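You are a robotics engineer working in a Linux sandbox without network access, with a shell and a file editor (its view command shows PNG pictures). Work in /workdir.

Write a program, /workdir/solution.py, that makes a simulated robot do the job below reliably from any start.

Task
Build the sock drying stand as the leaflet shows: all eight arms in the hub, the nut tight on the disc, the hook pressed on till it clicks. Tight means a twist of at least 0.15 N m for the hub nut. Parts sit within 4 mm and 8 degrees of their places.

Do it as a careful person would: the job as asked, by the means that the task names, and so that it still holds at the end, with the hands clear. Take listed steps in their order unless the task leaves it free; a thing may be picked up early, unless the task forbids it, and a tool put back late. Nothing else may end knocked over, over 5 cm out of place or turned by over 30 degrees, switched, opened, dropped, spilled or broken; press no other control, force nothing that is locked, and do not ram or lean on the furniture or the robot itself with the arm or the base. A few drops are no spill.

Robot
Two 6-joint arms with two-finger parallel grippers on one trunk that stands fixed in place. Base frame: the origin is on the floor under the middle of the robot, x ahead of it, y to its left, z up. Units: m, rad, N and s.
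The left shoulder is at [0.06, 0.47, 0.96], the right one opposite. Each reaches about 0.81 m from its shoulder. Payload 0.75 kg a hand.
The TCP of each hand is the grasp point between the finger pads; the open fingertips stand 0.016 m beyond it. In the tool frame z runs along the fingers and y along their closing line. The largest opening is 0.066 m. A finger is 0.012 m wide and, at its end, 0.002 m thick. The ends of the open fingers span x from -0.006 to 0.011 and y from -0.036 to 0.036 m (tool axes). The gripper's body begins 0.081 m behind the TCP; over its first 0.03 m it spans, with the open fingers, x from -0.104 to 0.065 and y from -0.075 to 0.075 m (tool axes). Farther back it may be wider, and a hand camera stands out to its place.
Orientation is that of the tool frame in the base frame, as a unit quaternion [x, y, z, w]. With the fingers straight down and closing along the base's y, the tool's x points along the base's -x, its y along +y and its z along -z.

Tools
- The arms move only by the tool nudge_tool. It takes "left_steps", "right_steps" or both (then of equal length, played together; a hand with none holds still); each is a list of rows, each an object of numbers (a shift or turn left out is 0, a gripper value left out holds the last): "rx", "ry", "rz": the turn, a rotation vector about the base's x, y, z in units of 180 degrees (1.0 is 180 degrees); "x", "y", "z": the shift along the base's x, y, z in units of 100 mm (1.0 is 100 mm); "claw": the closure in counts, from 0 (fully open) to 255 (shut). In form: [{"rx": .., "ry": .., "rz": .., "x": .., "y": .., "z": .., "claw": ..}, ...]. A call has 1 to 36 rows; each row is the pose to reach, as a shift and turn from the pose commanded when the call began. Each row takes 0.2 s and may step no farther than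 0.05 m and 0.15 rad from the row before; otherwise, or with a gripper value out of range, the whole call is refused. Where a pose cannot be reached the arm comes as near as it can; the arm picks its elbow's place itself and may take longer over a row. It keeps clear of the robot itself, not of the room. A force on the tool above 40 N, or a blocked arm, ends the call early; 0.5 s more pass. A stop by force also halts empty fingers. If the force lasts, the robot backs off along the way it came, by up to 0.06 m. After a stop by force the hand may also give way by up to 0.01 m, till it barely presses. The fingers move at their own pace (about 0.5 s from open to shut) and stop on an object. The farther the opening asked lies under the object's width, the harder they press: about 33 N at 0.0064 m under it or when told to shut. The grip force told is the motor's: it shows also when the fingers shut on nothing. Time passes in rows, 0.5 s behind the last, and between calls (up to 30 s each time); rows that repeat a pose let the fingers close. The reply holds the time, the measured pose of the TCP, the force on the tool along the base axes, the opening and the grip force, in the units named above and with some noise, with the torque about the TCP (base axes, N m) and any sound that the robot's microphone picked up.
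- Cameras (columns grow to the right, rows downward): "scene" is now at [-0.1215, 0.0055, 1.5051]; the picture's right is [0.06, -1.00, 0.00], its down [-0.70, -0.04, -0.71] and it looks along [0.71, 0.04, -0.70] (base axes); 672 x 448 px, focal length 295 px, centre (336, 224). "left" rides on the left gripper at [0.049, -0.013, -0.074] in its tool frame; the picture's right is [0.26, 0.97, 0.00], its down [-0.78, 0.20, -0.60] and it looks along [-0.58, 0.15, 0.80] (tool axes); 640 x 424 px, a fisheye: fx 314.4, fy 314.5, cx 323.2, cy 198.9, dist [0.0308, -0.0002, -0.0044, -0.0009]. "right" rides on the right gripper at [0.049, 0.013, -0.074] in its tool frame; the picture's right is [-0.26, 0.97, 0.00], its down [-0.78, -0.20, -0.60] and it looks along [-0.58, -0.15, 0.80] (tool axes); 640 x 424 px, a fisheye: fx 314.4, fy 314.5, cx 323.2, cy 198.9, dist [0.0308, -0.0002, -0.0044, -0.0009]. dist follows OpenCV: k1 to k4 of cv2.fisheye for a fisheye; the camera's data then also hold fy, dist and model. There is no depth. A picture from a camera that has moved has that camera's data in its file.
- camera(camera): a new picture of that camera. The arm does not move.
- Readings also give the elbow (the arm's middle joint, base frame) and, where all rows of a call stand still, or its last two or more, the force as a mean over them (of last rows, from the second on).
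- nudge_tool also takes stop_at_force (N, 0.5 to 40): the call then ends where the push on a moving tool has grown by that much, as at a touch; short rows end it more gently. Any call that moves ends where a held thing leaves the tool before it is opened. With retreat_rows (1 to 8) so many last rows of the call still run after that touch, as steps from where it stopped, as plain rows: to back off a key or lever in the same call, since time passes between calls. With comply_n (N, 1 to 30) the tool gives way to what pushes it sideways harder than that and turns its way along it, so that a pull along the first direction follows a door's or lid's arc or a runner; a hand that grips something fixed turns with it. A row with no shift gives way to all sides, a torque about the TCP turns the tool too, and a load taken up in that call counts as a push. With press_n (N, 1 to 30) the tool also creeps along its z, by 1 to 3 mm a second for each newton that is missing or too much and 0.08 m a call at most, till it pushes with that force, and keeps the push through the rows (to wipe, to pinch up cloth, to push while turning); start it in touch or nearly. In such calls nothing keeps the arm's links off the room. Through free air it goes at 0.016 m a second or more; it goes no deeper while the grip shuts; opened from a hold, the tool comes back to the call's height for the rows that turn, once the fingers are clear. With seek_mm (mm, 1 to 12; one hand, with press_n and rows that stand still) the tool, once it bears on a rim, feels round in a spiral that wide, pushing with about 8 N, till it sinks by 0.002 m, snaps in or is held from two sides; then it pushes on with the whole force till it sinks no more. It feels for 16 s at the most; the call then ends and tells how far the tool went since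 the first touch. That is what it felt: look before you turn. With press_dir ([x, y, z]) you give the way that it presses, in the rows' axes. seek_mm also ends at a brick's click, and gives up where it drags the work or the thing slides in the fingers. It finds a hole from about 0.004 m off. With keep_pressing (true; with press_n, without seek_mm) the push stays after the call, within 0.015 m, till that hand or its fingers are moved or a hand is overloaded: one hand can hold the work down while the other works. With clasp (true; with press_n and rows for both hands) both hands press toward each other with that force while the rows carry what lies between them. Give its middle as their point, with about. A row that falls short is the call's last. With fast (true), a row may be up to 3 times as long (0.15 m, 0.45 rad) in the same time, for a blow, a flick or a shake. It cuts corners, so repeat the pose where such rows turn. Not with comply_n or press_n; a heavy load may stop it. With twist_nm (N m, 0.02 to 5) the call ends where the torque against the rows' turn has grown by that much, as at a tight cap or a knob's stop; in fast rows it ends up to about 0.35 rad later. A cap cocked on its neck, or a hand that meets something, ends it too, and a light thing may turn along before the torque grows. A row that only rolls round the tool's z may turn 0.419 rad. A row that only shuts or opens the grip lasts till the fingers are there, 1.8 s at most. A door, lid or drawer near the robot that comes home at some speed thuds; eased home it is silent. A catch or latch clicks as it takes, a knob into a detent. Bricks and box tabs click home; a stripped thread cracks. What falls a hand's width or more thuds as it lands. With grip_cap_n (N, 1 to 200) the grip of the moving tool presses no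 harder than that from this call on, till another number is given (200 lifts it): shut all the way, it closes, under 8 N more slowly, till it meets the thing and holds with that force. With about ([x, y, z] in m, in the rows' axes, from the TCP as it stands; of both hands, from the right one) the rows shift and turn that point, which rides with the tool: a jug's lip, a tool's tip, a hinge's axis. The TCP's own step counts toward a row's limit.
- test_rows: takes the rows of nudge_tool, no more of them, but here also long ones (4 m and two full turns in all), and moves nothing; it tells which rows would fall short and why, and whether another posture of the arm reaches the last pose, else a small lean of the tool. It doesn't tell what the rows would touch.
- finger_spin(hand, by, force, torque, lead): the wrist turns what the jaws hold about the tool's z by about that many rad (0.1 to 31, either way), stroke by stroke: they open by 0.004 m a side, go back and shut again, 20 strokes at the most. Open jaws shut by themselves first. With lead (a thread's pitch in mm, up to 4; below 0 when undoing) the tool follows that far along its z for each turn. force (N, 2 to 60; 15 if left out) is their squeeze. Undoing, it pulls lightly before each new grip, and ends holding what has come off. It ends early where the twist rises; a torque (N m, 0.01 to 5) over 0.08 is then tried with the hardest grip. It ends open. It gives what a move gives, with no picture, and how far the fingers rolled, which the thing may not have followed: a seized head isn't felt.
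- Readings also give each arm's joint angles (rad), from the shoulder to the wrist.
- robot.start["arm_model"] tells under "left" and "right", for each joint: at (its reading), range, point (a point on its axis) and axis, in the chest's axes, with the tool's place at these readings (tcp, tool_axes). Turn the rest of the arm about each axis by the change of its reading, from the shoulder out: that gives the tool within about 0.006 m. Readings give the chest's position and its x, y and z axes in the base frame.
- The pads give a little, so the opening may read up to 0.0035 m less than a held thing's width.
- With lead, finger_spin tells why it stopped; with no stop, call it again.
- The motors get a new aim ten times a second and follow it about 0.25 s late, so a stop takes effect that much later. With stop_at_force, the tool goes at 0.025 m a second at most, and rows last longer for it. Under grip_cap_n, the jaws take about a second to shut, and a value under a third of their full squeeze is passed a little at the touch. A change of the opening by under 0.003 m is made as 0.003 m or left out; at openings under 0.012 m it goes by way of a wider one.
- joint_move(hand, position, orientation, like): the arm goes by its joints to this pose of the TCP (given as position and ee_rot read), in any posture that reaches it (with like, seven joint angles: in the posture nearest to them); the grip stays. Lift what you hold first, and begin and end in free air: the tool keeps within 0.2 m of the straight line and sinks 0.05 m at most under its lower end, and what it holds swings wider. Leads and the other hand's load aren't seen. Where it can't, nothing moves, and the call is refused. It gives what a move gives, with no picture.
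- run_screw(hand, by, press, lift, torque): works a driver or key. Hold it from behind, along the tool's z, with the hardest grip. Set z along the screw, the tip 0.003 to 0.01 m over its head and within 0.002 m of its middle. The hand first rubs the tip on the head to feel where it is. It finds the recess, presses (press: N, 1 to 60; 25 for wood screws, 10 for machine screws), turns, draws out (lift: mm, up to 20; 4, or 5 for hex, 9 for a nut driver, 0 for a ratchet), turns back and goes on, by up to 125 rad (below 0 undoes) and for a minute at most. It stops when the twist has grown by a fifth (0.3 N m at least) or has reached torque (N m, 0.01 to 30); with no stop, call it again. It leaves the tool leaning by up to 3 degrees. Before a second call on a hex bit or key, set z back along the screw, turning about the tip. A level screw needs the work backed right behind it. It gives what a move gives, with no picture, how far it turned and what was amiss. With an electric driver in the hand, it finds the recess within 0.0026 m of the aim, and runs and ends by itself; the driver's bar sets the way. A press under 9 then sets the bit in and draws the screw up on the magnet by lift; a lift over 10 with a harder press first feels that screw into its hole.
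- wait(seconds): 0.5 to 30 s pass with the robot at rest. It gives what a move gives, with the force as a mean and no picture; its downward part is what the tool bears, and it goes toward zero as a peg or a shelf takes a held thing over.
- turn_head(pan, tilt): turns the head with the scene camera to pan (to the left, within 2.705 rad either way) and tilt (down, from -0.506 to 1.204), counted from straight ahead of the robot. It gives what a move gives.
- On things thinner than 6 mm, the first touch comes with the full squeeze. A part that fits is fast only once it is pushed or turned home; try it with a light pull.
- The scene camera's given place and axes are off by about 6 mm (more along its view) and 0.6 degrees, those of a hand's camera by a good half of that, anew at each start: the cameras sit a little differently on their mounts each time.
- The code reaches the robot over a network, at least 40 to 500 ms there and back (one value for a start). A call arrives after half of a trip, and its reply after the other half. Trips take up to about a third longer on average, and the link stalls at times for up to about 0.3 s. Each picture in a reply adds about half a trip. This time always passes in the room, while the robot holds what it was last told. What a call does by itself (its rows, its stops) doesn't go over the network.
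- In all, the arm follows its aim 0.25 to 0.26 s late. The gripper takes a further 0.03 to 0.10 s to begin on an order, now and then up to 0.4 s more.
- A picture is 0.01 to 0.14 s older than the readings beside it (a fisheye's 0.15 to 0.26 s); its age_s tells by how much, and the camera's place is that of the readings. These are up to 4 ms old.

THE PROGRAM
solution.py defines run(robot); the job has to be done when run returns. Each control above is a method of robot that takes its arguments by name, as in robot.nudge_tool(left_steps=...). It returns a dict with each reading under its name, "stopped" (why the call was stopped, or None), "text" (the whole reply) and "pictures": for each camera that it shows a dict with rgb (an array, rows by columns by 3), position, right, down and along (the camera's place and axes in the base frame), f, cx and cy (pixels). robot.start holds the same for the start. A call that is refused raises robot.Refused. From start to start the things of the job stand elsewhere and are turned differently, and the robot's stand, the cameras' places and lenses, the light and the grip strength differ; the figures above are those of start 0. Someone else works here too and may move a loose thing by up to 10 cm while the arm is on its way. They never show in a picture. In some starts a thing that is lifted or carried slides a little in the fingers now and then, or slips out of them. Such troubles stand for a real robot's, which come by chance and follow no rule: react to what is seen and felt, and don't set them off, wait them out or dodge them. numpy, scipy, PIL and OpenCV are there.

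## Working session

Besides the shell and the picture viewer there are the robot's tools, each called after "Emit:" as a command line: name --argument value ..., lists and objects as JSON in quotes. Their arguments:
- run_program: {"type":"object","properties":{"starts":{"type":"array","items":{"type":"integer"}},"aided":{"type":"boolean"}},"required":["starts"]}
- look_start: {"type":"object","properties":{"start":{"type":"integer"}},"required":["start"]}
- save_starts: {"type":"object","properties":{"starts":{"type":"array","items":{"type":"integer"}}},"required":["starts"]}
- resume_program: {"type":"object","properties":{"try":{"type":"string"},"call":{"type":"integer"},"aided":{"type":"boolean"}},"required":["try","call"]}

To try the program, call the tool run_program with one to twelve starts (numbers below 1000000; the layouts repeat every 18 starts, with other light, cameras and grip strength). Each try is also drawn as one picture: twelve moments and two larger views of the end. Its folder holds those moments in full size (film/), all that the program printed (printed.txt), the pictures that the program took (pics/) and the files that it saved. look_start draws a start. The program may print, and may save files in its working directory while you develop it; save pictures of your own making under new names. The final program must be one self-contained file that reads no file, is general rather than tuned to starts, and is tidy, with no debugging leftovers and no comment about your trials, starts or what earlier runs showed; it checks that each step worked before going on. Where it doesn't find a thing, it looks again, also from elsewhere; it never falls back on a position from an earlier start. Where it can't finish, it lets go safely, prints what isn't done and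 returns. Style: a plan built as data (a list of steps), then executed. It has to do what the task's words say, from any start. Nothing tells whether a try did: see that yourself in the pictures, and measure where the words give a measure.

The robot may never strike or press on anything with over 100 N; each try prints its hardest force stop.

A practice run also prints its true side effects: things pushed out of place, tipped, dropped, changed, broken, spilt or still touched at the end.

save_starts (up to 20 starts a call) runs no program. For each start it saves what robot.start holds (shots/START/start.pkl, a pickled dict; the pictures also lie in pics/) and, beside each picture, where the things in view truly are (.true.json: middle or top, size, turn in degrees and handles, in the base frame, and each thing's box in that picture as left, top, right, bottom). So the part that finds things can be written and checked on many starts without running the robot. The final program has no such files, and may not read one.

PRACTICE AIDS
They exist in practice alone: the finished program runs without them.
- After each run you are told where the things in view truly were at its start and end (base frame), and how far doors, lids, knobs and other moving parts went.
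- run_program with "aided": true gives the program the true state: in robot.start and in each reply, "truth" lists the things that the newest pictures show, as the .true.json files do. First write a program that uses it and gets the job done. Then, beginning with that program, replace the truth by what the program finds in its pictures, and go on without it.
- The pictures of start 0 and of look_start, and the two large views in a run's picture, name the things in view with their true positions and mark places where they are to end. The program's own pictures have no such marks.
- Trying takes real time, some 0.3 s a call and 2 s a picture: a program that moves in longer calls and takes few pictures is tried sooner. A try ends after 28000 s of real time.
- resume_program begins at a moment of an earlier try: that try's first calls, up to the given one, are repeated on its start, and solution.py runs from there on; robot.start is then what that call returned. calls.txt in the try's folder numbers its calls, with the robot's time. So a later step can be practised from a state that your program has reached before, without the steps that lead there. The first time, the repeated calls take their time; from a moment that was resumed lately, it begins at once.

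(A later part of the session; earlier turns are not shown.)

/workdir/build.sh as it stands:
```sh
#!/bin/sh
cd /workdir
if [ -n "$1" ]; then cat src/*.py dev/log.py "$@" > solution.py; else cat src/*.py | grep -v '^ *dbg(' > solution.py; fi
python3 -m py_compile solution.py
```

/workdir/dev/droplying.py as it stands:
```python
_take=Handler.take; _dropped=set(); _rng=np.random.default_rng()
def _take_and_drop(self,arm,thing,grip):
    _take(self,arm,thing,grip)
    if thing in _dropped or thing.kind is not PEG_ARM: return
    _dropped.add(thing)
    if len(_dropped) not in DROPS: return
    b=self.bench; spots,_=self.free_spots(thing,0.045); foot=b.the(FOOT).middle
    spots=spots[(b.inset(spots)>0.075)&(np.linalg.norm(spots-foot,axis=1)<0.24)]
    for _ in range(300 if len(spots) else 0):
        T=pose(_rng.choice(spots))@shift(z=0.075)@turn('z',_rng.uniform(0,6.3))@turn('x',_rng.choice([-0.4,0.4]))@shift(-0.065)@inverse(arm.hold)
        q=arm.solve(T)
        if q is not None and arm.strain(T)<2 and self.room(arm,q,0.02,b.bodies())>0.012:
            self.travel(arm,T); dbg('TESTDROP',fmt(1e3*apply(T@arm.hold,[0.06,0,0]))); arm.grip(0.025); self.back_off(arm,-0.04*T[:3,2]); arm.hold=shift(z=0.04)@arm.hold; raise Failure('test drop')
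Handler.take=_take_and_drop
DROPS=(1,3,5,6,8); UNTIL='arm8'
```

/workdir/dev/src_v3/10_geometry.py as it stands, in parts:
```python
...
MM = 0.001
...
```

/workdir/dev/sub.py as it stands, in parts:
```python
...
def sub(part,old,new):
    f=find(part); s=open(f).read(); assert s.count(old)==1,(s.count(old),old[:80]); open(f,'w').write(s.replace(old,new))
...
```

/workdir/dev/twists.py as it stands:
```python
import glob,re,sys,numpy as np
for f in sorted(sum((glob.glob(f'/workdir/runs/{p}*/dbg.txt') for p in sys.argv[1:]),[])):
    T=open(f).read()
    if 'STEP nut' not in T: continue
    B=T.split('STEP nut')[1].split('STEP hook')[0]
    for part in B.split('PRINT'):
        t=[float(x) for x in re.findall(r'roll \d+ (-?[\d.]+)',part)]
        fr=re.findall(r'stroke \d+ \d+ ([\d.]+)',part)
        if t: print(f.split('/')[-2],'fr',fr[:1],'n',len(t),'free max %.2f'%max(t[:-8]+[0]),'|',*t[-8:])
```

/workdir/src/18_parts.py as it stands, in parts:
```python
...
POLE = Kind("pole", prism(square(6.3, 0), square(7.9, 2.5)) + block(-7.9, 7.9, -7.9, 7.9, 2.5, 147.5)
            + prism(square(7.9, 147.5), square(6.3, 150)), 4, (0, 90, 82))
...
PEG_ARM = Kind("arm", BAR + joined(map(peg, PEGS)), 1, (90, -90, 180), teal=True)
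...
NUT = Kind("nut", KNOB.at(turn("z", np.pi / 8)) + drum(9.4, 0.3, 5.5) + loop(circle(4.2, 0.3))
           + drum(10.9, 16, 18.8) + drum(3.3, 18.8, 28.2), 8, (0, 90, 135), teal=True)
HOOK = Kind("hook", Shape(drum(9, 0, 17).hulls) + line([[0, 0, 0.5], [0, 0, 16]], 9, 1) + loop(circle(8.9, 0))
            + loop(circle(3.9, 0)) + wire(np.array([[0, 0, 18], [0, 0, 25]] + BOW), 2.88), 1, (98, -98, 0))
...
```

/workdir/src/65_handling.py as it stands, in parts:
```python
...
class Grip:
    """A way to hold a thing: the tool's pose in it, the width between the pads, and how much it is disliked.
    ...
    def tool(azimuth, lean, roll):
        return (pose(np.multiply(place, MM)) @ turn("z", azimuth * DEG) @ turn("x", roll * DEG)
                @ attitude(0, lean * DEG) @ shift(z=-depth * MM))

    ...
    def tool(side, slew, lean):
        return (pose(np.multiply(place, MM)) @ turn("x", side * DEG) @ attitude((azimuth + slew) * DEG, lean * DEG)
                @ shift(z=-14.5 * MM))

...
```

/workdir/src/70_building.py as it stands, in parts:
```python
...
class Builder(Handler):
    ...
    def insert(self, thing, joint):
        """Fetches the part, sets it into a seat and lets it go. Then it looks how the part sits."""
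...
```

```bash
cd /workdir && cat src/70_building.py src/90_plan.py
```

```text
# ---------------------------------------------------------------- building the stand

@dataclasses.dataclass(eq=False)
class Joint:
    """How a part goes onto the stand.

    Its seats are the poses in the base at which it comes to rest, all equally good. Its tip meets the base depth
    above a seat. The other hand watches from one of the elevations (degrees)."""
    part: Kind
    base: Kind
    seats: list
    depth: float
    force: float
    elevations: tuple = (10, 20, 0, 30)
    tip: tuple = (0, 0, 0)

    @property
    def rise(self):
        """How high over a seat the part arrives: so that it is clear of the base even if it has slid in the fingers."""
        return self.depth + {POLE: 0.04, HUB: 0.028}.get(self.part, 0.018)


def turned(T, count):
    return [T @ turn("z", 2 * np.pi * k / count) for k in range(count)]


def turn_doubt(thing):
    """How far a look may change the turn of a part on the stand. The pole's is not to be told from the side."""
    return 0.005 if thing.kind is POLE else 0.05


POLE_IN_FOOT = Joint(POLE, FOOT, turned(shift(z=0.016), 4), 0.045, 22, (35, 25, 45, 15))
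HUB_ON_POLE = Joint(HUB, POLE, turned(shift(z=0.112), 4), 0.038, 22, (0, -10, 10, -20, 20))
POCKETS = [turn("z", angle * DEG) @ shift(0.0194, 0, 0.0614) for angle in (135, 225, 45, 315, 180, 90, 270, 0)]
ARM_IN_HUB = [Joint(PEG_ARM, HUB, [pocket], 0.017, 12, (20, 30, 10, 40), (0, 0, -0.017)) for pocket in POCKETS]
DISC_ON_HUB = Joint(DISC, HUB, turned(shift(z=0.076), 24), 0.021, 6)
NUT_ON_STUD = Joint(NUT, DISC, turned(shift(z=0.0166), 24), 0.004, 3)
HOOK_ON_PIN = Joint(HOOK, NUT, turned(shift(z=0.0206), 24), 0.0076, 4)
PRESSING_GRIPS = (grips((0, 0, 20), 6, (0, 180), range(-20, 21, 5), 15, lambda lean: (lean / 30) ** 2, (-3, 0, 3))
                  + [dataclasses.replace(grip, cost=grip.cost + 2) for grip in GRIPS[HOOK] if grip.pose[2, 2] < -0.6])
EASY_REACH = 0.525
PITCH = 1.25 * MM
TIGHT = 0.26


class Builder(Handler):
    """Puts the stand together."""

    def __init__(self, robot):
        super().__init__(robot)
        self.tight_twists = []

    def working_spot(self):
        """Where to slide the foot next: into easy reach of the arm at the rack, and as near as can be to the other."""
        bench, foot, near = self.bench, self.bench.the(FOOT), self.rack_hand()
        here = foot.pose[:3, 3]
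        spots = np.vstack([here, self.free_spots(foot, 0.083, overhang=0.035)[0]])
        way = here + np.linspace(0, 1, 12)[:, None, None] * (spots - here)
        own, other = (np.linalg.norm((spots - arm.shoulder[:3, 3])[:, :2], axis=1) for arm in (near, self.other(near)))
        cost = (8 * np.maximum(own - EASY_REACH, 0) + np.maximum(other - EASY_REACH, 0)
                + 4 * np.maximum(0.08 - bench.inset(spots), 0) + 2 * np.maximum(0.3 - spots[:, 0], 0)
                + 0.15 * np.linalg.norm(spots - here, axis=1))
        for thing in bench.things:
            if thing is not foot and thing.pose is not None and not self.carrier(thing):
                gaps = footprint_gap(thing.kind.shape, thing.pose, way)
                wanted = 0.11 if thing.kind in (RACK, BOARD, PEG_ARM) else 0.21
                cost += 2 * np.maximum(wanted - gaps[-1], 0) + 10 * (gaps.min(0) < min(0.083, gaps[0, 0] - MM))
        return spots[cost.argmin()] if cost.min() < cost[0] - 0.09 else None

    def place_foot(self):
        """Slides the foot, which is too heavy to lift, to where the arms can work on it."""
        foot = self.bench.the(FOOT)
        for _ in range(8):
            if foot.pose is None:
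                self.seek(foot)
            spot = self.working_spot()
            dbg('foot from', fmt(foot.pose[:3, 3] * 1e3), 'to', spot, [np.linalg.norm((foot.middle - a.shoulder[:3, 3])[:2]).round(3) for a in self.arms])
            if spot is None:
                foot.holder = FOOT
                return
            self.recover(empty_handed=True)
            way = spot - foot.pose[:3, 3]
            outward = spot - self.rack_hand().shoulder[:3, 3]
            twist = wrapped(heading(outward) + np.pi / 8 - heading(foot.pose[:3, 0]), np.pi / 4)
            choices = [dataclasses.replace(grip, cost=2 - 2 * (unit(way) @ (foot.pose @ grip.pose)[:3, 1]) ** 2)
                       for grip in GRIPS[FOOT]]
            sites = [self.site(foot, [T], 0, choices) for T in (foot.pose, nudged(foot.pose, np.r_[way, twist * UP]))]
            carry = best_carry(*sites)
            if not carry:
                raise Failure("no grip suits the foot")
            arm, grip = self.arms[carry[1]], choices[carry[2]]
            self.grasp(arm, foot, grip)
            way = spot - foot.pose[:3, 3]
            self.drag(arm, way * min(1, 0.13 / (1 + grip.cost) / np.linalg.norm(way)), twist)
            self.let_go(arm)
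            foot.pose = shift(*foot.pose[:2, 3], self.bench.height) @ turn("z", heading(foot.pose[:3, 0]))
            if not self.inspect(foot, [9 * MM, 9 * MM, MM, 0.004, 0.004, 0.15], arm):
                foot.lose()
        raise Failure("the foot does not slide to its place")

    @staticmethod
    def drag(arm, way, twist):
        """Draws the held thing along the table, with as much pull as it takes."""
        start, whole, pull = arm.tool(), np.r_[way[:2], 0, twist * UP], 12.0
        for _ in range(25):
            here = arm.tool()[:3, 3]
            left = (start[:3, 3] + whole[:3] - here) * [1, 1, 0]
            if np.linalg.norm(left) < 0.01 or left @ way < 0 or pull > 30:
                return
            stride = min(0.035, 0.8 * np.linalg.norm(left))
            T = nudged(start, whole * np.clip(1 - (np.linalg.norm(left) - stride) / np.linalg.norm(way), 0, 1))
            T[:2, 3] = (here + stride * unit(left))[:2]
            arm.glide(T, 0.09, pull * unit(left))
            lag = stride - (arm.tool()[:3, 3] - here) @ unit(left)
            dbg('   drag', '%.1f' % pull, fmt(left * 1e3), 'lag %.1f' % (lag * 1e3), fmt(between(T, arm.tool()) * 1e3), arm.reading('ft_force'), arm.opening())
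            pull += np.clip(300 * lag, -4, 4) + 1.4 * (lag > 0.8 * stride)

    def seek(self, thing):
        """A part that was last seen on the stand may have moved with it, so then the stand is sought first."""
        foot, last_pose = self.bench.the(FOOT), thing.last_pose
        stand = [(part.kind.shape, part.pose) for part in self.bench.things if part.fitted]
        if not thing.fitted and last_pose is not None and clearance([(thing.kind.shape, last_pose)], stand) < 0.01:
            place = inverse(foot.pose) @ last_pose
            super().seek(foot)
            thing.pose = foot.pose @ place
            if self.inspect(thing, [2 * MM, 2 * MM, 4 * MM, 0.04, 0.04, turn_doubt(thing)], elevations=(20, 30, 45)):
                return
            thing.lose()
        super().seek(thing)

    def see_joint(self, arm, joint, watched, doubt=1.0):
        """Finds the held part and the part that is to take it, from the carrying hand's view and the other hand's."""
        views = [self.rig.look(arm.side), *watched]
        for view in views:
            view.stray = 2 * MM if view in watched else 0.2 * MM
        for view, stray in zip(views, self.see_hold(arm, views).strays):
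            view.pose, view.stray = pose(-stray) @ view.pose, 0.3 * MM
        base = self.bench.the(joint.base)
        mouth = pose(apply(base.pose @ joint.seats[0], np.add(joint.tip, joint.depth * UP)))
        spread = doubt * np.array([1.8 * MM, 1.8 * MM, 1.4 * MM, 0.008, 0.008, turn_doubt(base)])
        if not self.bench.refit(base, views, spread, mouth):
            self.seek(base)
            raise Failure(f"the {base.kind.name} is not where it was")

    def see_socket(self, arm):
        """Shows the other hand the hub from below: its top does not tell how the square socket is turned."""
        helper, pole = self.other(arm), self.bench.the(POLE)
        spot = pole.middle + 0.21 * UP + 0.12 * unit((arm.shoulder[:3, 3] - pole.middle) * [1, 1, 0])
        poses = turned(pose(spot), 24)
        self.park(helper)
        self.travel(arm, poses[self.best_place(arm, poses, 0)] @ inverse(arm.hold))
        if self.watch(helper, spot, (-35, -28, -20)):
            view, held = self.rig.look(helper.side), arm.tool() @ arm.hold
            whole = fit(HUB.shape, held, [3 * MM] * 3 + [0.05, 0.05, 0.01], [view])
            socket = max((fit(HUB_SOCKET, T, [0.3 * MM] * 3 + [0.005, 0.005, 0.08], [view], (), T, 1)
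                          for T in turned(whole.pose, 48)[:12]), key=lambda found: found.merit)
            twist = wrapped(heading((inverse(held) @ socket.pose)[:3, 0]), np.pi / 2)
            dbg('   socket', 'm %.2f %.2f' % (whole.merit, socket.merit), '%.1f' % (twist / DEG))
            if socket.merit > FOUND - 0.1 and abs(twist) > 3 * DEG:
                arm.hold = arm.hold @ turn("z", twist)

    def watch_seat(self, arm, joint, seat, across):
        """Has the other hand look at a seat, if it can across a direction. Returns its view in a list, if there is one."""
        T, helper = self.bench.the(joint.base).pose @ seat, self.other(arm)
        lowest = arm.bodies(arm.reach(T @ inverse(arm.hold)), jaw_gap(arm.opening()))
        mouth = apply(T, joint.tip) + joint.depth * UP
        found = self.watch(helper, mouth, joint.elevations, keep_from=lowest, across=across)
        return [self.rig.look(helper.side)] if found else []

    def line_up(self, arm, joint):
        """Brings the held part just over a seat. Returns that seat, and the other hand if that watches.

        An arm hides little from the hand that carries it; the other parts are watched from two sides."""
        def hover(gap):
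            return base.pose @ seat @ shift(z=joint.depth + gap) @ inverse(arm.hold)

        base = self.bench.the(joint.base)
        seat = joint.seats[self.best_place(arm, [base.pose @ seat for seat in joint.seats], joint.rise)]
        self.park(self.other(arm))
        self.travel(arm, hover(joint.rise - joint.depth))
        watched = self.watch_seat(arm, joint, seat, (base.pose @ seat)[:3, 0] * (joint.part is PEG_ARM))
        self.see_joint(arm, joint, watched)
        arm.glide(hover(0.009), 0.05)
        arm.settle(hover(0.005), (1.5 * MM, 2 * MM, 0.02), apply(arm.hold, joint.tip), 3)
        watched = [self.rig.look(view.camera) for view in watched]
        if watched and joint.part is not PEG_ARM:
            watched += self.watch_seat(arm, joint, seat, 2 * unit((base.middle - watched[0].pose[:3, 3]) * [1, 1, 0]))
        self.see_joint(arm, joint, watched, 0.35 * max(len(watched), 1))
        arm.settle(hover(0.002), (0.5 * MM, 1.2 * MM, 0.015), apply(arm.hold, joint.tip), 4)
        return seat, self.other(arm) if watched else None

    @staticmethod
    def feel_in(arm, joint, home):
        """Lowers the part and, while it stands on the rim, slides it about under a light push. Tells whether it sank."""
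        def place():
            return between(rim, arm.tool() @ tip)

        tip = pose(apply(arm.hold, joint.tip))
        rim = pose((home @ tip)[:3, 3] + joint.depth * UP, arm.tool()[:3, :3])
        aim, push, slides, top = np.zeros(6), 0.0, 0, -0.6 * MM
        while slides < 16:
            height = place()[2]
            aim[2] = height - (MM if push else 3 * MM)
            arm.hop(*arm.aims([arm.reach(nudged(rim, aim) @ inverse(tip))], -push * UP))
            dbg('      feel', fmt(1e3 * aim[:2]), '|', fmt(1e3 * place()), arm.reading('ft_force'))
            if place()[2] < top - min(3 * MM, 0.5 * joint.depth):
                return True
            if place()[2] > height - 0.8 * MM:
                slides, push, top = slides + 1, 2.0, max(top, min(place()[2], 0.5 * MM))
                aim = np.sqrt(slides) * np.r_[MM * np.cos(2.4 * slides), MM * np.sin(2.4 * slides), 0, 0, 0,
                                              0.014 * (-1) ** slides * (len(joint.seats) < 8)]
            elif push:
                aim[:2] = place()[:2]
        return False

    @staticmethod
    def push_home(arm, joint, home):
        """Guides the part down, and pushes and rocks it where it sticks. Tells how far it stays over its seat."""
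        def height():
            return arm.tool()[2, 3] - home[2, 3]

        push, stuck = 1.0, 0
        while height() > (2 * MM if stuck else 0.5 * MM) and stuck < 5:
            before = height()
            rock = min(stuck, 2) * MM * np.array([np.cos(2.4 * stuck), np.sin(2.4 * stuck)])
            arm.press(shift(*rock, max(before - (0.004 if stuck else 0.015), -MM)) @ home, push, 0.04)
            dbg('      push', push, fmt(1e3 * between(home, arm.tool())), arm.reading('ft_force'))
            if before - height() < 1.5 * MM:
                push, stuck = push + joint.force / 4, stuck + 1
        return height()

    def order_pockets(self):
        """Counts the hub's pockets so that the one toward the rack is filled last."""
        hub = self.bench.the(HUB)
        toward = heading(apply(inverse(hub.pose), self.bench.the(RACK).middle))
        hub.pose = hub.pose @ turn("z", toward - wrapped(toward, np.pi / 4))

    def part_for(self, joint):
        """The part for a joint. Of the arms: one near the stand that leaves a handy arm for each later pocket.

        An arm of the rack is not handy once one of the hub hangs over it."""
        base = self.bench.the(joint.base)
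        parts = [thing for thing in self.bench.things if thing.kind is joint.part and not thing.fitted]
        for thing in [base] + parts:
            if thing.pose is None:
                self.seek(thing)
        at_hand = [thing for thing in parts if thing.holder is None]
        if at_hand or len(parts) == 1:
            return (at_hand + parts)[0]
        liking = np.array([grip.cost for grip in GRIPS[joint.part]])[:, None]
        sources = [self.source(thing).costs + liking for thing in parts]
        lifted = [(PEG_ARM.shape, shift(z=pull_out(thing)) @ thing.pose) for thing in parts]
        mounted, costs = [(PEG_ARM.shape, base.pose @ pocket) for pocket in POCKETS], []
        for k in range(ARM_IN_HUB.index(joint), len(POCKETS)):
            end = self.site(parts[0], [base.pose @ POCKETS[k]], joint.rise).costs
            costs.append(np.array([min(np.min(source + end), 9) + 3 * (clearance([body], mounted[:k]) < 0.025)
                                   for source, body in zip(sources, lifted)]))
        costs[0] += [2 * np.linalg.norm(thing.middle - base.middle) for thing in parts]
        return parts[linear_sum_assignment(costs)[1][0]]

    def insert(self, thing, joint):
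        """Fetches the part, sets it into a seat and lets it go. Then it looks how the part sits."""
        base = self.bench.the(joint.base)
        if joint.base is FOOT:
            self.place_foot()
        goals = [base.pose @ seat for seat in joint.seats]
        arm = self.carrier(thing) or self.fetch(thing, goals, joint.rise)
        for _ in range(3):
            if arm.makeshift:
                arm = self.hand_over(arm, self.site(thing, goals, joint.rise))
        if arm.makeshift:
            raise Failure("the arm is not yet held upright")
        if joint.part is HUB:
            self.see_socket(arm)
        seat, helper = self.line_up(arm, joint)
        home = base.pose @ seat @ inverse(arm.hold)
        if not self.feel_in(arm, joint, home):
            if joint.part is HUB:
                arm.hold = arm.hold @ turn("z", np.pi / 4)
            raise Failure(f"the {joint.part.name} does not find its way in")
        if self.push_home(arm, joint, home) > max(joint.depth / 2, 4 * MM):
            raise Failure(f"the {joint.part.name} sticks")
        self.let_go(arm)
        self.see_seat(thing, base, (arm, helper))

    def see_seat(self, thing, base, hands):
        """Finds a part that has been let go, and the one under it."""
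        views = [self.rig.look(hand.side) for hand in hands if hand]
        self.bench.refit(base, views, [1.5 * MM] * 3 + [0.006, 0.006, 0.6 * turn_doubt(base)])
        snug = [1.5 * MM] * 3 + [0.03, 0.03, 0.6 * turn_doubt(thing)]
        loose = [2 * MM, 2 * MM, 8 * MM, 0.08, 0.08, 1.6 * turn_doubt(thing)]
        if not self.bench.refit(thing, views, snug, thing.pose, wider=loose):
            thing.lose()
            self.seek(thing)

    def sits(self, thing, joint):
        """Tells whether the part, as last seen, rests in a seat."""
        T = inverse(self.bench.the(joint.base).pose @ joint.seats[0]) @ thing.pose
        dbg('   sits', fmt(1e3 * between(np.eye(4), T))) if abs(T[2, 3]) < 0.05 else 0
        return (not self.carrier(thing) and np.linalg.norm(T[:2, 3]) < 5 * MM and T[2, 3] < 3 * MM
                and angle_between(T[:3, 2], UP) < 9 * DEG)

    def mount(self, joint, fasten=None):
        thing = self.part_for(joint)
        if not self.sits(thing, joint):
            self.insert(thing, joint)
        if not self.sits(thing, joint):
            raise Failure(f"the {joint.part.name} does not sit right")
        if fasten:
            fasten(self, thing)
        if joint.part is PEG_ARM:
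            thing.pose = self.bench.the(joint.base).pose @ joint.seats[0]
        thing.holder, self.rig.sounds, self.looked_from, self.missed_from = FOOT, "", [], []

    def wrench_grip(self, nut):
        """The arm and the grip, from as straight above as can be, that leave the wrist half a turn to go."""
        options = []
        for arm, lean in itertools.product(self.arms, range(0, 19, 2)):
            azimuth = heading(nut.middle - arm.shoulder[:3, 3])
            roll = wrapped(azimuth - heading(nut.pose[:3, 0]), np.pi / 4) - np.pi / 2
            T = pose(apply(nut.pose, 0.01 * UP)) @ attitude(azimuth, lean * DEG, roll) @ shift(z=-0.01)
            cost = arm.strain(np.array([T, T @ shift(z=-STAND_OFF)])).max() + (lean / 6) ** 2
            options.append((cost, arm, inverse(nut.pose) @ T))
        _, arm, T = min(options, key=lambda option: option[0])
        return arm, Grip(T, 0.029, 0, T)

    def tighten(self, nut):
        """Runs the nut down by half turns of the wrist, till the twist twice reaches TIGHT beyond the wrist's friction.

        The open fingers go back a little higher, so that they do not scrape on the disc."""
        def roll(aim, sixteenths):
            arm.hop(aim + sixteenths * np.pi / 16 * np.eye(6)[5])
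            return -arm.reading("wrist_torque") @ arm.tool()[:3, 2]

        def over(T):
            return arm.aims([arm.reach(shift(z=4 * MM) @ T)])

        def gap():
            return nut.pose[2, 3] - disc.pose[2, 3] - 0.0096

        def gripping():
            return -2.5 * MM < arm.opening() - grip.width < 5 * MM

        def tight():
            return len(self.tight_twists) >= 2

        disc, (arm, grip) = self.bench.the(DISC), self.wrench_grip(nut)
        self.approach(arm, nut, grip)
        start = nut.pose @ grip.pose
        friction, runs_freely = np.median([roll(arm.aim, 1) for _ in range(3)]), False
        for _ in range(20):
            arm.hop(*over(start))
            arm.settle(start, (0.8 * MM, 1.2 * MM, 0.02), 0.01 * UP, 4)
            if np.linalg.norm(between(arm.tool(), start)[:3]) > 6 * MM:
                break
            arm.grip(0)
            aim, rolled = arm.aim + arm.flex(arm.joints(), -2 * UP * (gap() > 3 * MM)), 0
            while rolled < 16 and gripping() and not tight():
                rolled = min(rolled + (1 if not runs_freely else 2 if gap() < MM else 4), 16)
                twist = roll(aim, rolled) - friction
                runs_freely = twist < 0.4 * TIGHT
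                if twist >= TIGHT and gripping():
                    self.tight_twists.append(twist)
                dbg('      roll', rolled, '%.2f' % twist, fmt(1e3 * between(start, arm.tool())[:3]), arm.opening(), arm.reading('ft_force'))
            dbg('   stroke', _, rolled, '%.2f' % friction, arm.opening())
            sunk = shift(z=-np.clip(gap(), 0, PITCH * rolled / 32))
            start, nut.pose = sunk @ start, sunk @ nut.pose @ turn("z", -rolled * np.pi / 16)
            if tight() or not gripping():
                break
            arm.play([arm.aim] + over(arm.tool()), opening=0.044)
        self.let_go(arm, grip.width)
        self.watch(arm, nut.pose[:3, 3], (15, 25, 35, 45))
        self.see_seat(nut, disc, [arm])
        dbg('   gap %.1f' % (1e3 * gap()))
        if abs(gap()) > 2 * MM:
            self.tight_twists.clear()
        if not tight():
            raise Failure("the nut is not tight on the disc")
        print(f"The nut is on the disc, with a twist of about {self.tight_twists[-1]:.2f} N m.")

    def press_on(self, hook):
        """Takes the hook from above, if it can with the fingertips on its sleeve, and bears down harder till it clicks."""
        def clicked():
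            since_it_came_off = self.rig.sounds.split("pop")[-1]
            return "snap" in since_it_came_off or "click" in since_it_came_off

        if clicked():
            return
        site = self.site(hook, [hook.pose], 0, PRESSING_GRIPS)
        carry = best_carry(site, site)
        if not carry:
            raise Failure("no grip suits the hook")
        arm = self.arms[carry[1]]
        self.grasp(arm, hook, site.choices[carry[2]])
        q = arm.joints()
        for push in range(6, 48, 3):
            arm.play(arm.aims([q], -push * UP))
            dbg('   press', push, fmt(1e3 * between(arm.tool(q), arm.tool())), arm.reading('ft_force'))
            if clicked() or arm.reading("ft_force")[2] > 36:
                break
        arm.relax()
        self.let_go(arm)
        if not clicked():
            raise Failure("the hook has not clicked")


# ---------------------------------------------------------------- the plan

PLAN = [
    ("find the parts", Builder.get_bearings),
    ("place the foot", Builder.place_foot),
    ("pole into the foot", Builder.mount, POLE_IN_FOOT),
    ("hub onto the pole", Builder.mount, HUB_ON_POLE),
    ("order the pockets", Builder.order_pockets),
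    *((f"arm {number} into the hub", Builder.mount, joint) for number, joint in enumerate(ARM_IN_HUB, 1)),
    ("disc onto the hub", Builder.mount, DISC_ON_HUB),
    ("nut tight on the disc", Builder.mount, NUT_ON_STUD, Builder.tighten),
    ("hook pressed on till it clicks", Builder.mount, HOOK_ON_PIN, Builder.press_on),
]
LAST_STEP = ("hands clear", Builder.clear_hands)
TRIES = 12


def carry_out(builder, name, action, *arguments):
    """Does a step, and does it anew where it fails. Tells whether it got done."""
    dbg('STEP', name)
    for failures in range(TRIES):
        try:
            if failures:
                builder.recover(empty_handed=failures % 3 == 0)
            action(builder, *arguments)
            dbg(mark(''.join(name.split()[:1 + name.startswith('arm')])) or '')
            return True
        except Exception as failure:
            dbg('CRASH', traceback.format_exc()) if not isinstance(failure, Failure) else 0
            print(f"Trouble with '{name}': {failure}.")
            dbg(mark(f'fail{len(LOG)}') or '')
    return False


def run(robot):
    builder = Builder(robot)
    undone = list(itertools.dropwhile(lambda step: carry_out(builder, *step), PLAN))
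    if not carry_out(builder, *LAST_STEP):
        undone.append(LAST_STEP)
    print("Not done: " + "; ".join(step[0] for step in undone) if undone else "The stand is built.")
```

```bash
cd /workdir && cat src/*.py | grep -v '^ *dbg(' | awk 'length > 124 {print length": "$0}'; python3 dev/unused.py; cat dev/sub.py
```

```text
127:     return [Grip(tool(side, half, lean), width * MM, cost + (lean / 50) ** 2 + (slew / 20) ** 2, tool(side, half + slew, lean))
129:         rests = thing.kind.rests[{POLE: slice(1, 2), HOOK: slice(2), NUT: slice(2), PEG_ARM: slice(3)}.get(thing.kind, slice(1))]
unused globals ['__add__']
_inited {'W', 'start'}
attrs {'hands', 'truth', 'n'}
undefined {'failure', 'FROM', 'AT', 'refusal'}
import re,glob
def find(part): return [f for f in sorted(glob.glob('/workdir/src/*.py')) if part in f][0]
def sub(part,old,new):
    f=find(part); s=open(f).read(); assert s.count(old)==1,(s.count(old),old[:80]); open(f,'w').write(s.replace(old,new))
def put(part,name,new):
    """replace def/class `name` (with its decorators) by new text"""
    f=find(part); L=open(f).read().split('\n'); ks=[i for i,l in enumerate(L) if re.match(r'\s*(def|class) %s\b'%name,l)]; assert len(ks)==1,(name,ks)
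    a=k=ks[0]; ind=len(L[k])-len(L[k].lstrip())
    while L[a-1].strip().startswith('@'): a-=1
    b=k+1
    while b<len(L) and (not L[b].strip() or len(L[b])-len(L[b].lstrip())>ind): b+=1
    while not L[b-1].strip(): b-=1
    if not new: b+=1 if ind else 2
    L[a:b]=new.strip('\n').split('\n') if new else []; open(f,'w').write('\n'.join(L))
```

```bash
cd /workdir && python3 - <<'E'
import sys; sys.path.insert(0,'dev')
from sub import *
sub('65_','''    return [Grip(tool(side, half, lean), width * MM, cost + (lean / 50) ** 2 + (slew / 20) ** 2, tool(side, half + slew, lean))
''','''    return [Grip(tool(side, half, lean), width * MM, cost + (lean / 50) ** 2 + (slew / 20) ** 2,
                 tool(side, half + slew, lean))
''')
sub('65_','''        rests = thing.kind.rests[{POLE: slice(1, 2), HOOK: slice(2), NUT: slice(2), PEG_ARM: slice(3)}.get(thing.kind, slice(1))]
''','''        steady = {POLE: slice(1, 2), HOOK: slice(2), NUT: slice(2), PEG_ARM: slice(3)}
        rests = thing.kind.rests[steady.get(thing.kind, slice(1))]
''')
E
sed -i '$ s/.*/DROPS=(2,6); UNTIL=None/' dev/droplying.py; tail -1 dev/droplying.py; ./build.sh dev/droplying.py dev/go.py; cat dev/go.py; cat dev/ho.sh; grep -n "__add__" -B8 -A5 src/*.py | head -40
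```

```text
DROPS=(2,6); UNTIL=None
if RESUME:
    _k=[''.join(s[0].split()[:1+s[0].startswith('arm')]) for s in PLAN]
    if FROM.startswith('fail'):
        _i=_k.index(AT); _s=PLAN[_i]; _first=[1]
        def _f(w,*a):
            if _first: _first.pop(); raise Failure('resumed')
            _s[1](w,*a)
        PLAN[:]=[(_s[0],_f,*_s[2:])]+PLAN[_i+1:]
    else: PLAN[:]=PLAN[_k.index(FROM)+1:]
if globals().get('UNTIL'): PLAN[:]=PLAN[:[''.join(s[0].split()[:1+s[0].startswith('arm')]) for s in PLAN].index(UNTIL)+1]
#!/bin/sh
for d in /workdir/runs/$1*; do echo == $d; sed -n '/STEP hub/,$p' $d/dbg.txt | grep -v wider | grep -E -B1 " stray" | grep -v '^--' | sed 's/  */ /g' | cut -d']' -f2 | paste - - | cut -c12-100;  sed -n '/STEP hub/,$p' $d/dbg.txt | grep -E "pick|Trouble|touched|CRASH|slipped" | grep -v "test drop\|arm has slipped" | sed 's/  */ /g' | cut -c1-100 | awk '!(/no grip|pick None/ && n++>1)'; done
src/15_shapes.py-4-    """Convex solids, and samples of the edges that a camera may see of them.
src/15_shapes.py-5-
src/15_shapes.py-6-    An edge sample is a point, a direction and a radius. With a radius it stands for the outline of a round
src/15_shapes.py-7-    body about that point, to the left or the right by its sign."""
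src/15_shapes.py-8-
src/15_shapes.py-9-    def __init__(self, hulls=(), edges=np.zeros((0, 7))):
src/15_shapes.py-10-        self.hulls, self.edges = list(hulls), edges
src/15_shapes.py-11-
src/15_shapes.py:12:    def __add__(self, other):
src/15_shapes.py-13-        return Shape(self.hulls + other.hulls, np.vstack([self.edges, other.edges]))
src/15_shapes.py-14-
src/15_shapes.py-15-    def at(self, T):
src/15_shapes.py-16-        edges = np.c_[apply(T, self.edges[:, :3]), self.edges[:, 3:6] @ T[:3, :3].T, self.edges[:, 6]]
src/15_shapes.py-17-        return Shape([apply(T, hull) for hull in self.hulls], edges)
```

Emit:
run_program --starts '[61,63,87,70,83]' --aided true

```text
start 61: the program ran to its end; ended at 1226 s after 773 calls; force stops 0; side effects: none; picture: runs/054_start61/film.png
truly, at the start (base frame, m): sock stand foot middle [0.359, 0.138, 0.781], turned -25.0 degrees; square pole middle [0.54, -0.213, 0.834], turned -85.0 degrees; sock stand hub middle [0.546, -0.106, 0.807], turned -34.0 degrees; peg arm middle [0.236, 0.462, 0.795], turned -108.0 degrees; peg arm middle [0.27, 0.45, 0.795], turned -108.0 degrees; peg arm middle [0.304, 0.439, 0.795], turned -108.0 degrees; peg arm middle [0.338, 0.428, 0.795], turned -108.0 degrees; peg arm middle [0.372, 0.416, 0.795], turned -108.0 degrees; peg arm middle [0.406, 0.405, 0.795], turned -108.0 degrees; peg arm middle [0.441, 0.394, 0.795], turned -108.0 degrees; peg arm middle [0.475, 0.382, 0.795], turned -108.0 degrees; locking disc middle [0.432, -0.243, 0.764], turned -21.0 degrees; hub nut middle [0.248, -0.184, 0.765], turned -63.0 degrees; sock stand hook middle [0.34, -0.23, 0.765], turned -135.0 degrees; arm board middle [0.354, 0.418, 0.782], turned -108.0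 degrees; hub board middle [0.446, -0.176, 0.765], turned -85.0 degrees
truly, at the end (base frame, m): sock stand foot middle [0.328, 0.096, 0.781], turned -31.0 degrees; square pole middle [0.328, 0.096, 0.842], turned -121.0 degrees; sock stand hub middle [0.328, 0.096, 0.927], turned 59.0 degrees; peg arm middle [0.31, 0.175, 0.923], turned 103.0 degrees; peg arm middle [0.408, 0.111, 0.923], turned 10.0 degrees; peg arm middle [0.249, 0.078, 0.923], turned -168.0 degrees; peg arm middle [0.345, 0.016, 0.923], turned -79.0 degrees; peg arm middle [0.395, 0.05, 0.923], turned -35.0 degrees; peg arm middle [0.285, 0.027, 0.923], turned -123.0 degrees; peg arm middle [0.259, 0.139, 0.923], turned 148.0 degrees; peg arm middle [0.373, 0.163, 0.923], turned 56.0 degrees; locking disc middle [0.328, 0.096, 0.96], turned -121.0 degrees; hub nut middle [0.328, 0.096, 0.979], turned 139.0 degrees; sock stand hook middle [0.327, 0.096, 1.015], turned -175.0 degrees; arm board middle [0.351, 0.417, 0.782], turned -108.0 degrees
The stand is built.

start 63: the program ran to its end; ended at 1276 s after 789 calls; force stops 0; side effects: none; picture: runs/054_start63/film.png
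truly, at the start (base frame, m): sock stand foot middle [0.465, 0.025, 0.775], turned 145.0 degrees; square pole middle [0.606, -0.349, 0.828], turned -85.0 degrees; sock stand hub middle [0.484, -0.258, 0.801], turned -107.0 degrees; peg arm middle [0.303, 0.291, 0.789], turned -86.0 degrees; peg arm middle [0.339, 0.294, 0.789], turned -86.0 degrees; peg arm middle [0.374, 0.296, 0.789], turned -86.0 degrees; peg arm middle [0.41, 0.299, 0.789], turned -86.0 degrees; peg arm middle [0.446, 0.302, 0.789], turned -86.0 degrees; peg arm middle [0.482, 0.304, 0.789], turned -86.0 degrees; peg arm middle [0.518, 0.307, 0.789], turned -86.0 degrees; peg arm middle [0.554, 0.309, 0.789], turned -86.0 degrees; locking disc middle [0.355, -0.366, 0.75], turned 121.0 degrees; hub nut middle [0.654, -0.327, 0.76], turned -80.0 degrees; sock stand hook middle [0.587, -0.256, 0.759], turned -24.0 degrees; arm board middle [0.429, 0.296, 0.776], turned -86.0 degrees; hub board middle [0.512, -0.312, 0.759], turned -85.0 degrees
truly, at the end (base frame, m): sock stand foot middle [0.345, 0.039, 0.775], turned 139.0 degrees; square pole middle [0.345, 0.039, 0.836], turned -131.0 degrees; sock stand hub middle [0.345, 0.039, 0.921], turned -131.0 degrees; peg arm middle [0.4, 0.1, 0.917], turned 48.0 degrees; peg arm middle [0.284, 0.093, 0.917], turned 139.0 degrees; peg arm middle [0.405, -0.015, 0.917], turned -43.0 degrees; peg arm middle [0.291, -0.021, 0.917], turned -132.0 degrees; peg arm middle [0.35, -0.042, 0.917], turned -87.0 degrees; peg arm middle [0.264, 0.034, 0.917], turned -177.0 degrees; peg arm middle [0.426, 0.044, 0.917], turned 3.0 degrees; peg arm middle [0.34, 0.121, 0.917], turned 93.0 degrees; locking disc middle [0.345, 0.04, 0.954], turned 16.0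 degrees; hub nut middle [0.345, 0.039, 0.973], turned -109.0 degrees; sock stand hook middle [0.345, 0.04, 1.009], turned 107.0 degrees
The stand is built.

start 87: the program ran to its end; ended at 1134 s after 721 calls; force stops 0; side effects: none; picture: runs/054_start87/film.png
truly, at the start (base frame, m): sock stand foot middle [0.441, -0.108, 0.766], turned 55.0 degrees; square pole middle [0.473, -0.376, 0.818], turned -99.0 degrees; sock stand hub middle [0.277, -0.349, 0.792], turned 31.0 degrees; peg arm middle [0.34, 0.206, 0.779], turned -98.0 degrees; peg arm middle [0.376, 0.201, 0.779], turned -98.0 degrees; peg arm middle [0.411, 0.196, 0.779], turned -98.0 degrees; peg arm middle [0.447, 0.191, 0.779], turned -98.0 degrees; peg arm middle [0.483, 0.186, 0.779], turned -98.0 degrees; peg arm middle [0.518, 0.181, 0.779], turned -98.0 degrees; peg arm middle [0.554, 0.176, 0.779], turned -98.0 degrees; peg arm middle [0.59, 0.171, 0.779], turned -98.0 degrees; locking disc middle [0.375, -0.33, 0.748], turned 156.0 degrees; hub nut middle [0.552, -0.406, 0.75], turned 88.0 degrees; sock stand hook middle [0.462, -0.414, 0.747], turned 37.0 degrees; arm board middle [0.464, 0.185, 0.766], turned -98.0 degrees; hub board middle [0.391, -0.318, 0.749], turned -99.0 degrees
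truly, at the end (base frame, m): sock stand foot middle [0.319, 0.016, 0.766], turned 62.0 degrees; square pole middle [0.319, 0.016, 0.826], turned 62.0 degrees; sock stand hub middle [0.319, 0.016, 0.912], turned 152.0 degrees; peg arm middle [0.298, 0.095, 0.907], turned 105.0 degrees; peg arm middle [0.241, -0.006, 0.907], turned -165.0 degrees; peg arm middle [0.34, -0.062, 0.907], turned -76.0 degrees; peg arm middle [0.398, 0.038, 0.907], turned 15.0 degrees; peg arm middle [0.248, 0.056, 0.907], turned 151.0 degrees; peg arm middle [0.36, 0.087, 0.907], turned 60.0 degrees; peg arm middle [0.279, -0.054, 0.907], turned -120.0 degrees; peg arm middle [0.391, -0.023, 0.907], turned -30.0 degrees; locking disc middle [0.319, 0.017, 0.944], turned 78.0 degrees; hub nut middle [0.319, 0.016, 0.963], turned 105.0 degrees; sock stand hook middle [0.319, 0.016, 0.999], turned -137.0 degrees
The stand is built.

start 70: the program ran to its end; ended at 1390 s after 786 calls; force stops 0; side effects: none; picture: runs/054_start70/film.png
truly, at the start (base frame, m): sock stand foot middle [0.542, 0.059, 0.773], turned -78.0 degrees; square pole middle [0.661, -0.255, 0.825], turned -73.0 degrees; sock stand hub middle [0.55, -0.269, 0.799], turned 144.0 degrees; peg arm middle [0.351, 0.36, 0.786], turned -99.0 degrees; peg arm middle [0.387, 0.355, 0.786], turned -99.0 degrees; peg arm middle [0.423, 0.349, 0.786], turned -99.0 degrees; peg arm middle [0.458, 0.343, 0.786], turned -99.0 degrees; peg arm middle [0.494, 0.337, 0.786], turned -99.0 degrees; peg arm middle [0.529, 0.331, 0.786], turned -99.0 degrees; peg arm middle [0.565, 0.325, 0.786], turned -99.0 degrees; peg arm middle [0.6, 0.32, 0.786], turned -99.0 degrees; locking disc middle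 [0.683, -0.182, 0.754], turned 23.0 degrees; hub nut middle [0.385, -0.338, 0.757], turned 164.0 degrees; sock stand hook middle [0.608, -0.215, 0.757], turned -127.0 degrees; arm board middle [0.475, 0.336, 0.773], turned -99.0 degrees
truly, at the end (base frame, m): sock stand foot middle [0.392, 0.07, 0.773], turned -74.0 degrees; square pole middle [0.392, 0.07, 0.833], turned -73.0 degrees; sock stand hub middle [0.392, 0.07, 0.919], turned 107.0 degrees; peg arm middle [0.352, -0.001, 0.914], turned -120.0 degrees; peg arm middle [0.47, 0.093, 0.914], turned 16.0 degrees; peg arm middle [0.314, 0.048, 0.914], turned -165.0 degrees; peg arm middle [0.413, -0.009, 0.914], turned -75.0 degrees; peg arm middle [0.369, 0.148, 0.914], turned 106.0 degrees; peg arm middle [0.321, 0.109, 0.914], turned 151.0 degrees; peg arm middle [0.464, 0.031, 0.914], turned -29.0 degrees; peg arm middle [0.432, 0.141, 0.914], turned 61.0 degrees; locking disc middle [0.392, 0.07, 0.951], turned 81.0 degrees; hub nut middle [0.392, 0.07, 0.97], turned 56.0 degrees; sock stand hook middle [0.391, 0.07, 1.006], turned -176.0 degrees
The stand is built.

start 83: the program ran to its end; ended at 1228 s after 762 calls; force stops 0; side effects: none; picture: runs/054_start83/film.png
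truly, at the start (base frame, m): sock stand foot middle [0.486, 0.055, 0.768], turned 100.0 degrees; square pole middle [0.511, -0.359, 0.821], turned -88.0 degrees; sock stand hub middle [0.3, -0.486, 0.767], turned 165.0 degrees; peg arm middle [0.323, 0.284, 0.782], turned -81.0 degrees; peg arm middle [0.359, 0.289, 0.782], turned -81.0 degrees; peg arm middle [0.394, 0.295, 0.782], turned -81.0 degrees; peg arm middle [0.43, 0.301, 0.782], turned -81.0 degrees; peg arm middle [0.465, 0.307, 0.782], turned -81.0 degrees; peg arm middle [0.501, 0.313, 0.782], turned -81.0 degrees; peg arm middle [0.536, 0.319, 0.782], turned -81.0 degrees; peg arm middle [0.572, 0.324, 0.782], turned -81.0 degrees; locking disc middle [0.413, -0.279, 0.751], turned 35.0 degrees; hub nut middle [0.595, -0.289, 0.752], turned -44.0 degrees; sock stand hook middle [0.294, -0.29, 0.752], turned 3.0 degrees; arm board middle [0.448, 0.3, 0.769], turned -81.0 degrees; hub board middle [0.419, -0.317, 0.752], turned -88.0 degrees
truly, at the end (base frame, m): sock stand foot middle [0.349, 0.04, 0.768], turned 104.0 degrees; square pole middle [0.349, 0.04, 0.829], turned -76.0 degrees; sock stand hub middle [0.349, 0.04, 0.914], turned -76.0 degrees; peg arm middle [0.27, 0.02, 0.91], turned -167.0 degrees; peg arm middle [0.33, 0.119, 0.91], turned 103.0 degrees; peg arm middle [0.367, -0.04, 0.91], turned -77.0 degrees; peg arm middle [0.428, 0.058, 0.91], turned 13.0 degrees; peg arm middle [0.305, -0.029, 0.91], turned -124.0 degrees; peg arm middle [0.28, 0.082, 0.91], turned 148.0 degrees; peg arm middle [0.418, -0.003, 0.91], turned -32.0 degrees; peg arm middle [0.393, 0.108, 0.91], turned 57.0 degrees; locking disc middle [0.35, 0.04, 0.947], turned -61.0 degrees; hub nut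 middle [0.349, 0.04, 0.966], turned -52.0 degrees; sock stand hook middle [0.349, 0.039, 1.002], turned -170.0 degrees
The stand is built.
```

```bash
cd /workdir && dev/ho.sh 054; python3 dev/twists.py 054; for d in runs/054*; do echo $d; cat $d/printed.txt | cut -c1-150; done
```

```text
== /workdir/runs/054_start61
m 0.45 s 133 -0.2 0.4 -0.3 4.8 -5.4 -0.7 	 stray -0.8 -0.8 -0.5
m 0.53 s 86 -0.4 -0.2 -0.6 0.5 -3.2 -4.7 	 stray 0.0 -0.2 0.2
m 0.40 s 131 0.7 -0.3 1.0 -12.5 -2.2 -5.0 	 stray -0.4 0.3 0.4
m 0.56 s 136 -0.3 -0.3 -0.3 -0.3 -0.9 3.7 	 stray -0.4 -0.2 0.3
[211 v60 359s] pick (0.37421540944688475, 0, 27, [0, 0])
[381 v96 614s] pick (0.5989900191098143, 0, 191, [0, 0])
== /workdir/runs/054_start63
m 0.47 s 167 1.1 6.4 -2.7 -21.6 10.5 18.6 	 stray 0.7 0.3 -0.3
m 0.51 s 183 -1.1 0.7 -0.4 17.9 -3.4 -6.9 	 stray -0.9 -1.3 -0.8
m 0.50 s 110 1.6 -0.4 -1.1 1.3 18.4 7.9 	 stray -0.3 -0.3 0.4
[207 v60 360s] pick (2.651661286962931, 1, 208, [0, 0])
[362 v94 606s] pick (2.781620550202276, 0, 38, [0, 0])
[364 v95 615s] PRINT Trouble with 'arm 6 into the hub': the arm is not where it was.
[370 v98 628s] pick (4.18302782470097, 0, 28, [0, 0])
[384 v99 655s] PRINT Trouble with 'arm 6 into the hub': stopped in row 4 (left hand): the held thing
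[392 v102 665s] pick (2.609568862675081, 0, 33, [0, 0])
== /workdir/runs/054_start70
m 0.40 s 193 -2.3 -0.4 -1.3 -11.3 57.2 11.0 	 stray 1.0 -0.6 -0.9
m 0.59 s 194 1.8 -0.6 0.1 -4.5 2.3 -23.4 	 stray 0.3 0.3 1.3
m 0.40 s 108 0.4 -0.5 -0.4 -3.6 3.6 -0.7 	 stray 0.0 -0.7 -0.4
m 0.61 s 180 -0.1 -0.0 0.0 -3.9 -0.7 2.3 	 stray 0.2 -0.7 0.8
[221 v62 420s] pick (6.49713686372924, 0, 591, [0, 0])
[382 v98 707s] pick (0.6130888288222736, 0, 197, [0, 0])
[708 v141 1255s] PRINT Trouble with 'nut tight on the disc': the nut is not tight on the disc.
== /workdir/runs/054_start83
m 0.45 s 132 0.2 -1.2 -2.2 24.0 20.1 -6.3 	 stray 0.3 -0.0 0.3
m 0.56 s 105 1.9 -0.6 -0.9 3.7 17.9 -5.8 	 stray -1.3 -0.1 0.1
m 0.42 s 116 0.2 0.0 -0.6 -0.2 -12.6 -5.7 	 stray -0.4 -0.5 -0.6
m 0.53 s 146 0.7 5.4 0.2 37.5 -3.8 -16.0 	 stray 1.2 1.4 2.0
[216 v60 371s] pick (1.955423907915977, 0, 182, [0, 0])
[380 v96 644s] pick (2.8398947620458967, 0, 252, [0, 0])
== /workdir/runs/054_start87
m 0.46 s 159 0.7 -0.2 -0.2 9.3 5.8 -9.2 	 stray 1.6 0.2 -0.3
[220 v61 370s] touched [ 0.8 1.6 10.6] -3 5 1 -3 -4 -5
[234 v64 398s] pick (0.33178475351727216, 1, 192, [0, 0])
[666 v133 1041s] pick False
[666 v133 1041s] PRINT Trouble with 'hook pressed on till it clicks': no grip brings the hook to its
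054_start61 fr ['0.07'] n 63 free max 0.12 | 0.03 0.06 0.07 0.1 0.18 0.23 0.26 0.31
054_start63 fr ['0.10'] n 63 free max 0.08 | 0.04 0.05 0.11 0.1 0.17 0.25 0.31 0.41
054_start70 fr ['0.11'] n 58 free max 0.08 | 0.02 0.0 0.05 0.14 0.34 0.25 0.17 0.17
054_start70 fr ['0.11'] n 2 free max 0.00 | 0.14 0.5
054_start83 fr ['0.10'] n 59 free max 0.09 | 0.04 0.09 0.07 0.15 0.19 0.28 0.23 0.41
054_start87 fr ['0.08'] n 59 free max 0.06 | 0.05 0.12 0.12 0.12 0.2 0.23 0.27 0.32
runs/054_start61
The stand is built.
runs/054_start63
The stand is built.
runs/054_start70
The stand is built.
runs/054_start83
The stand is built.
runs/054_start87
The stand is built.
```

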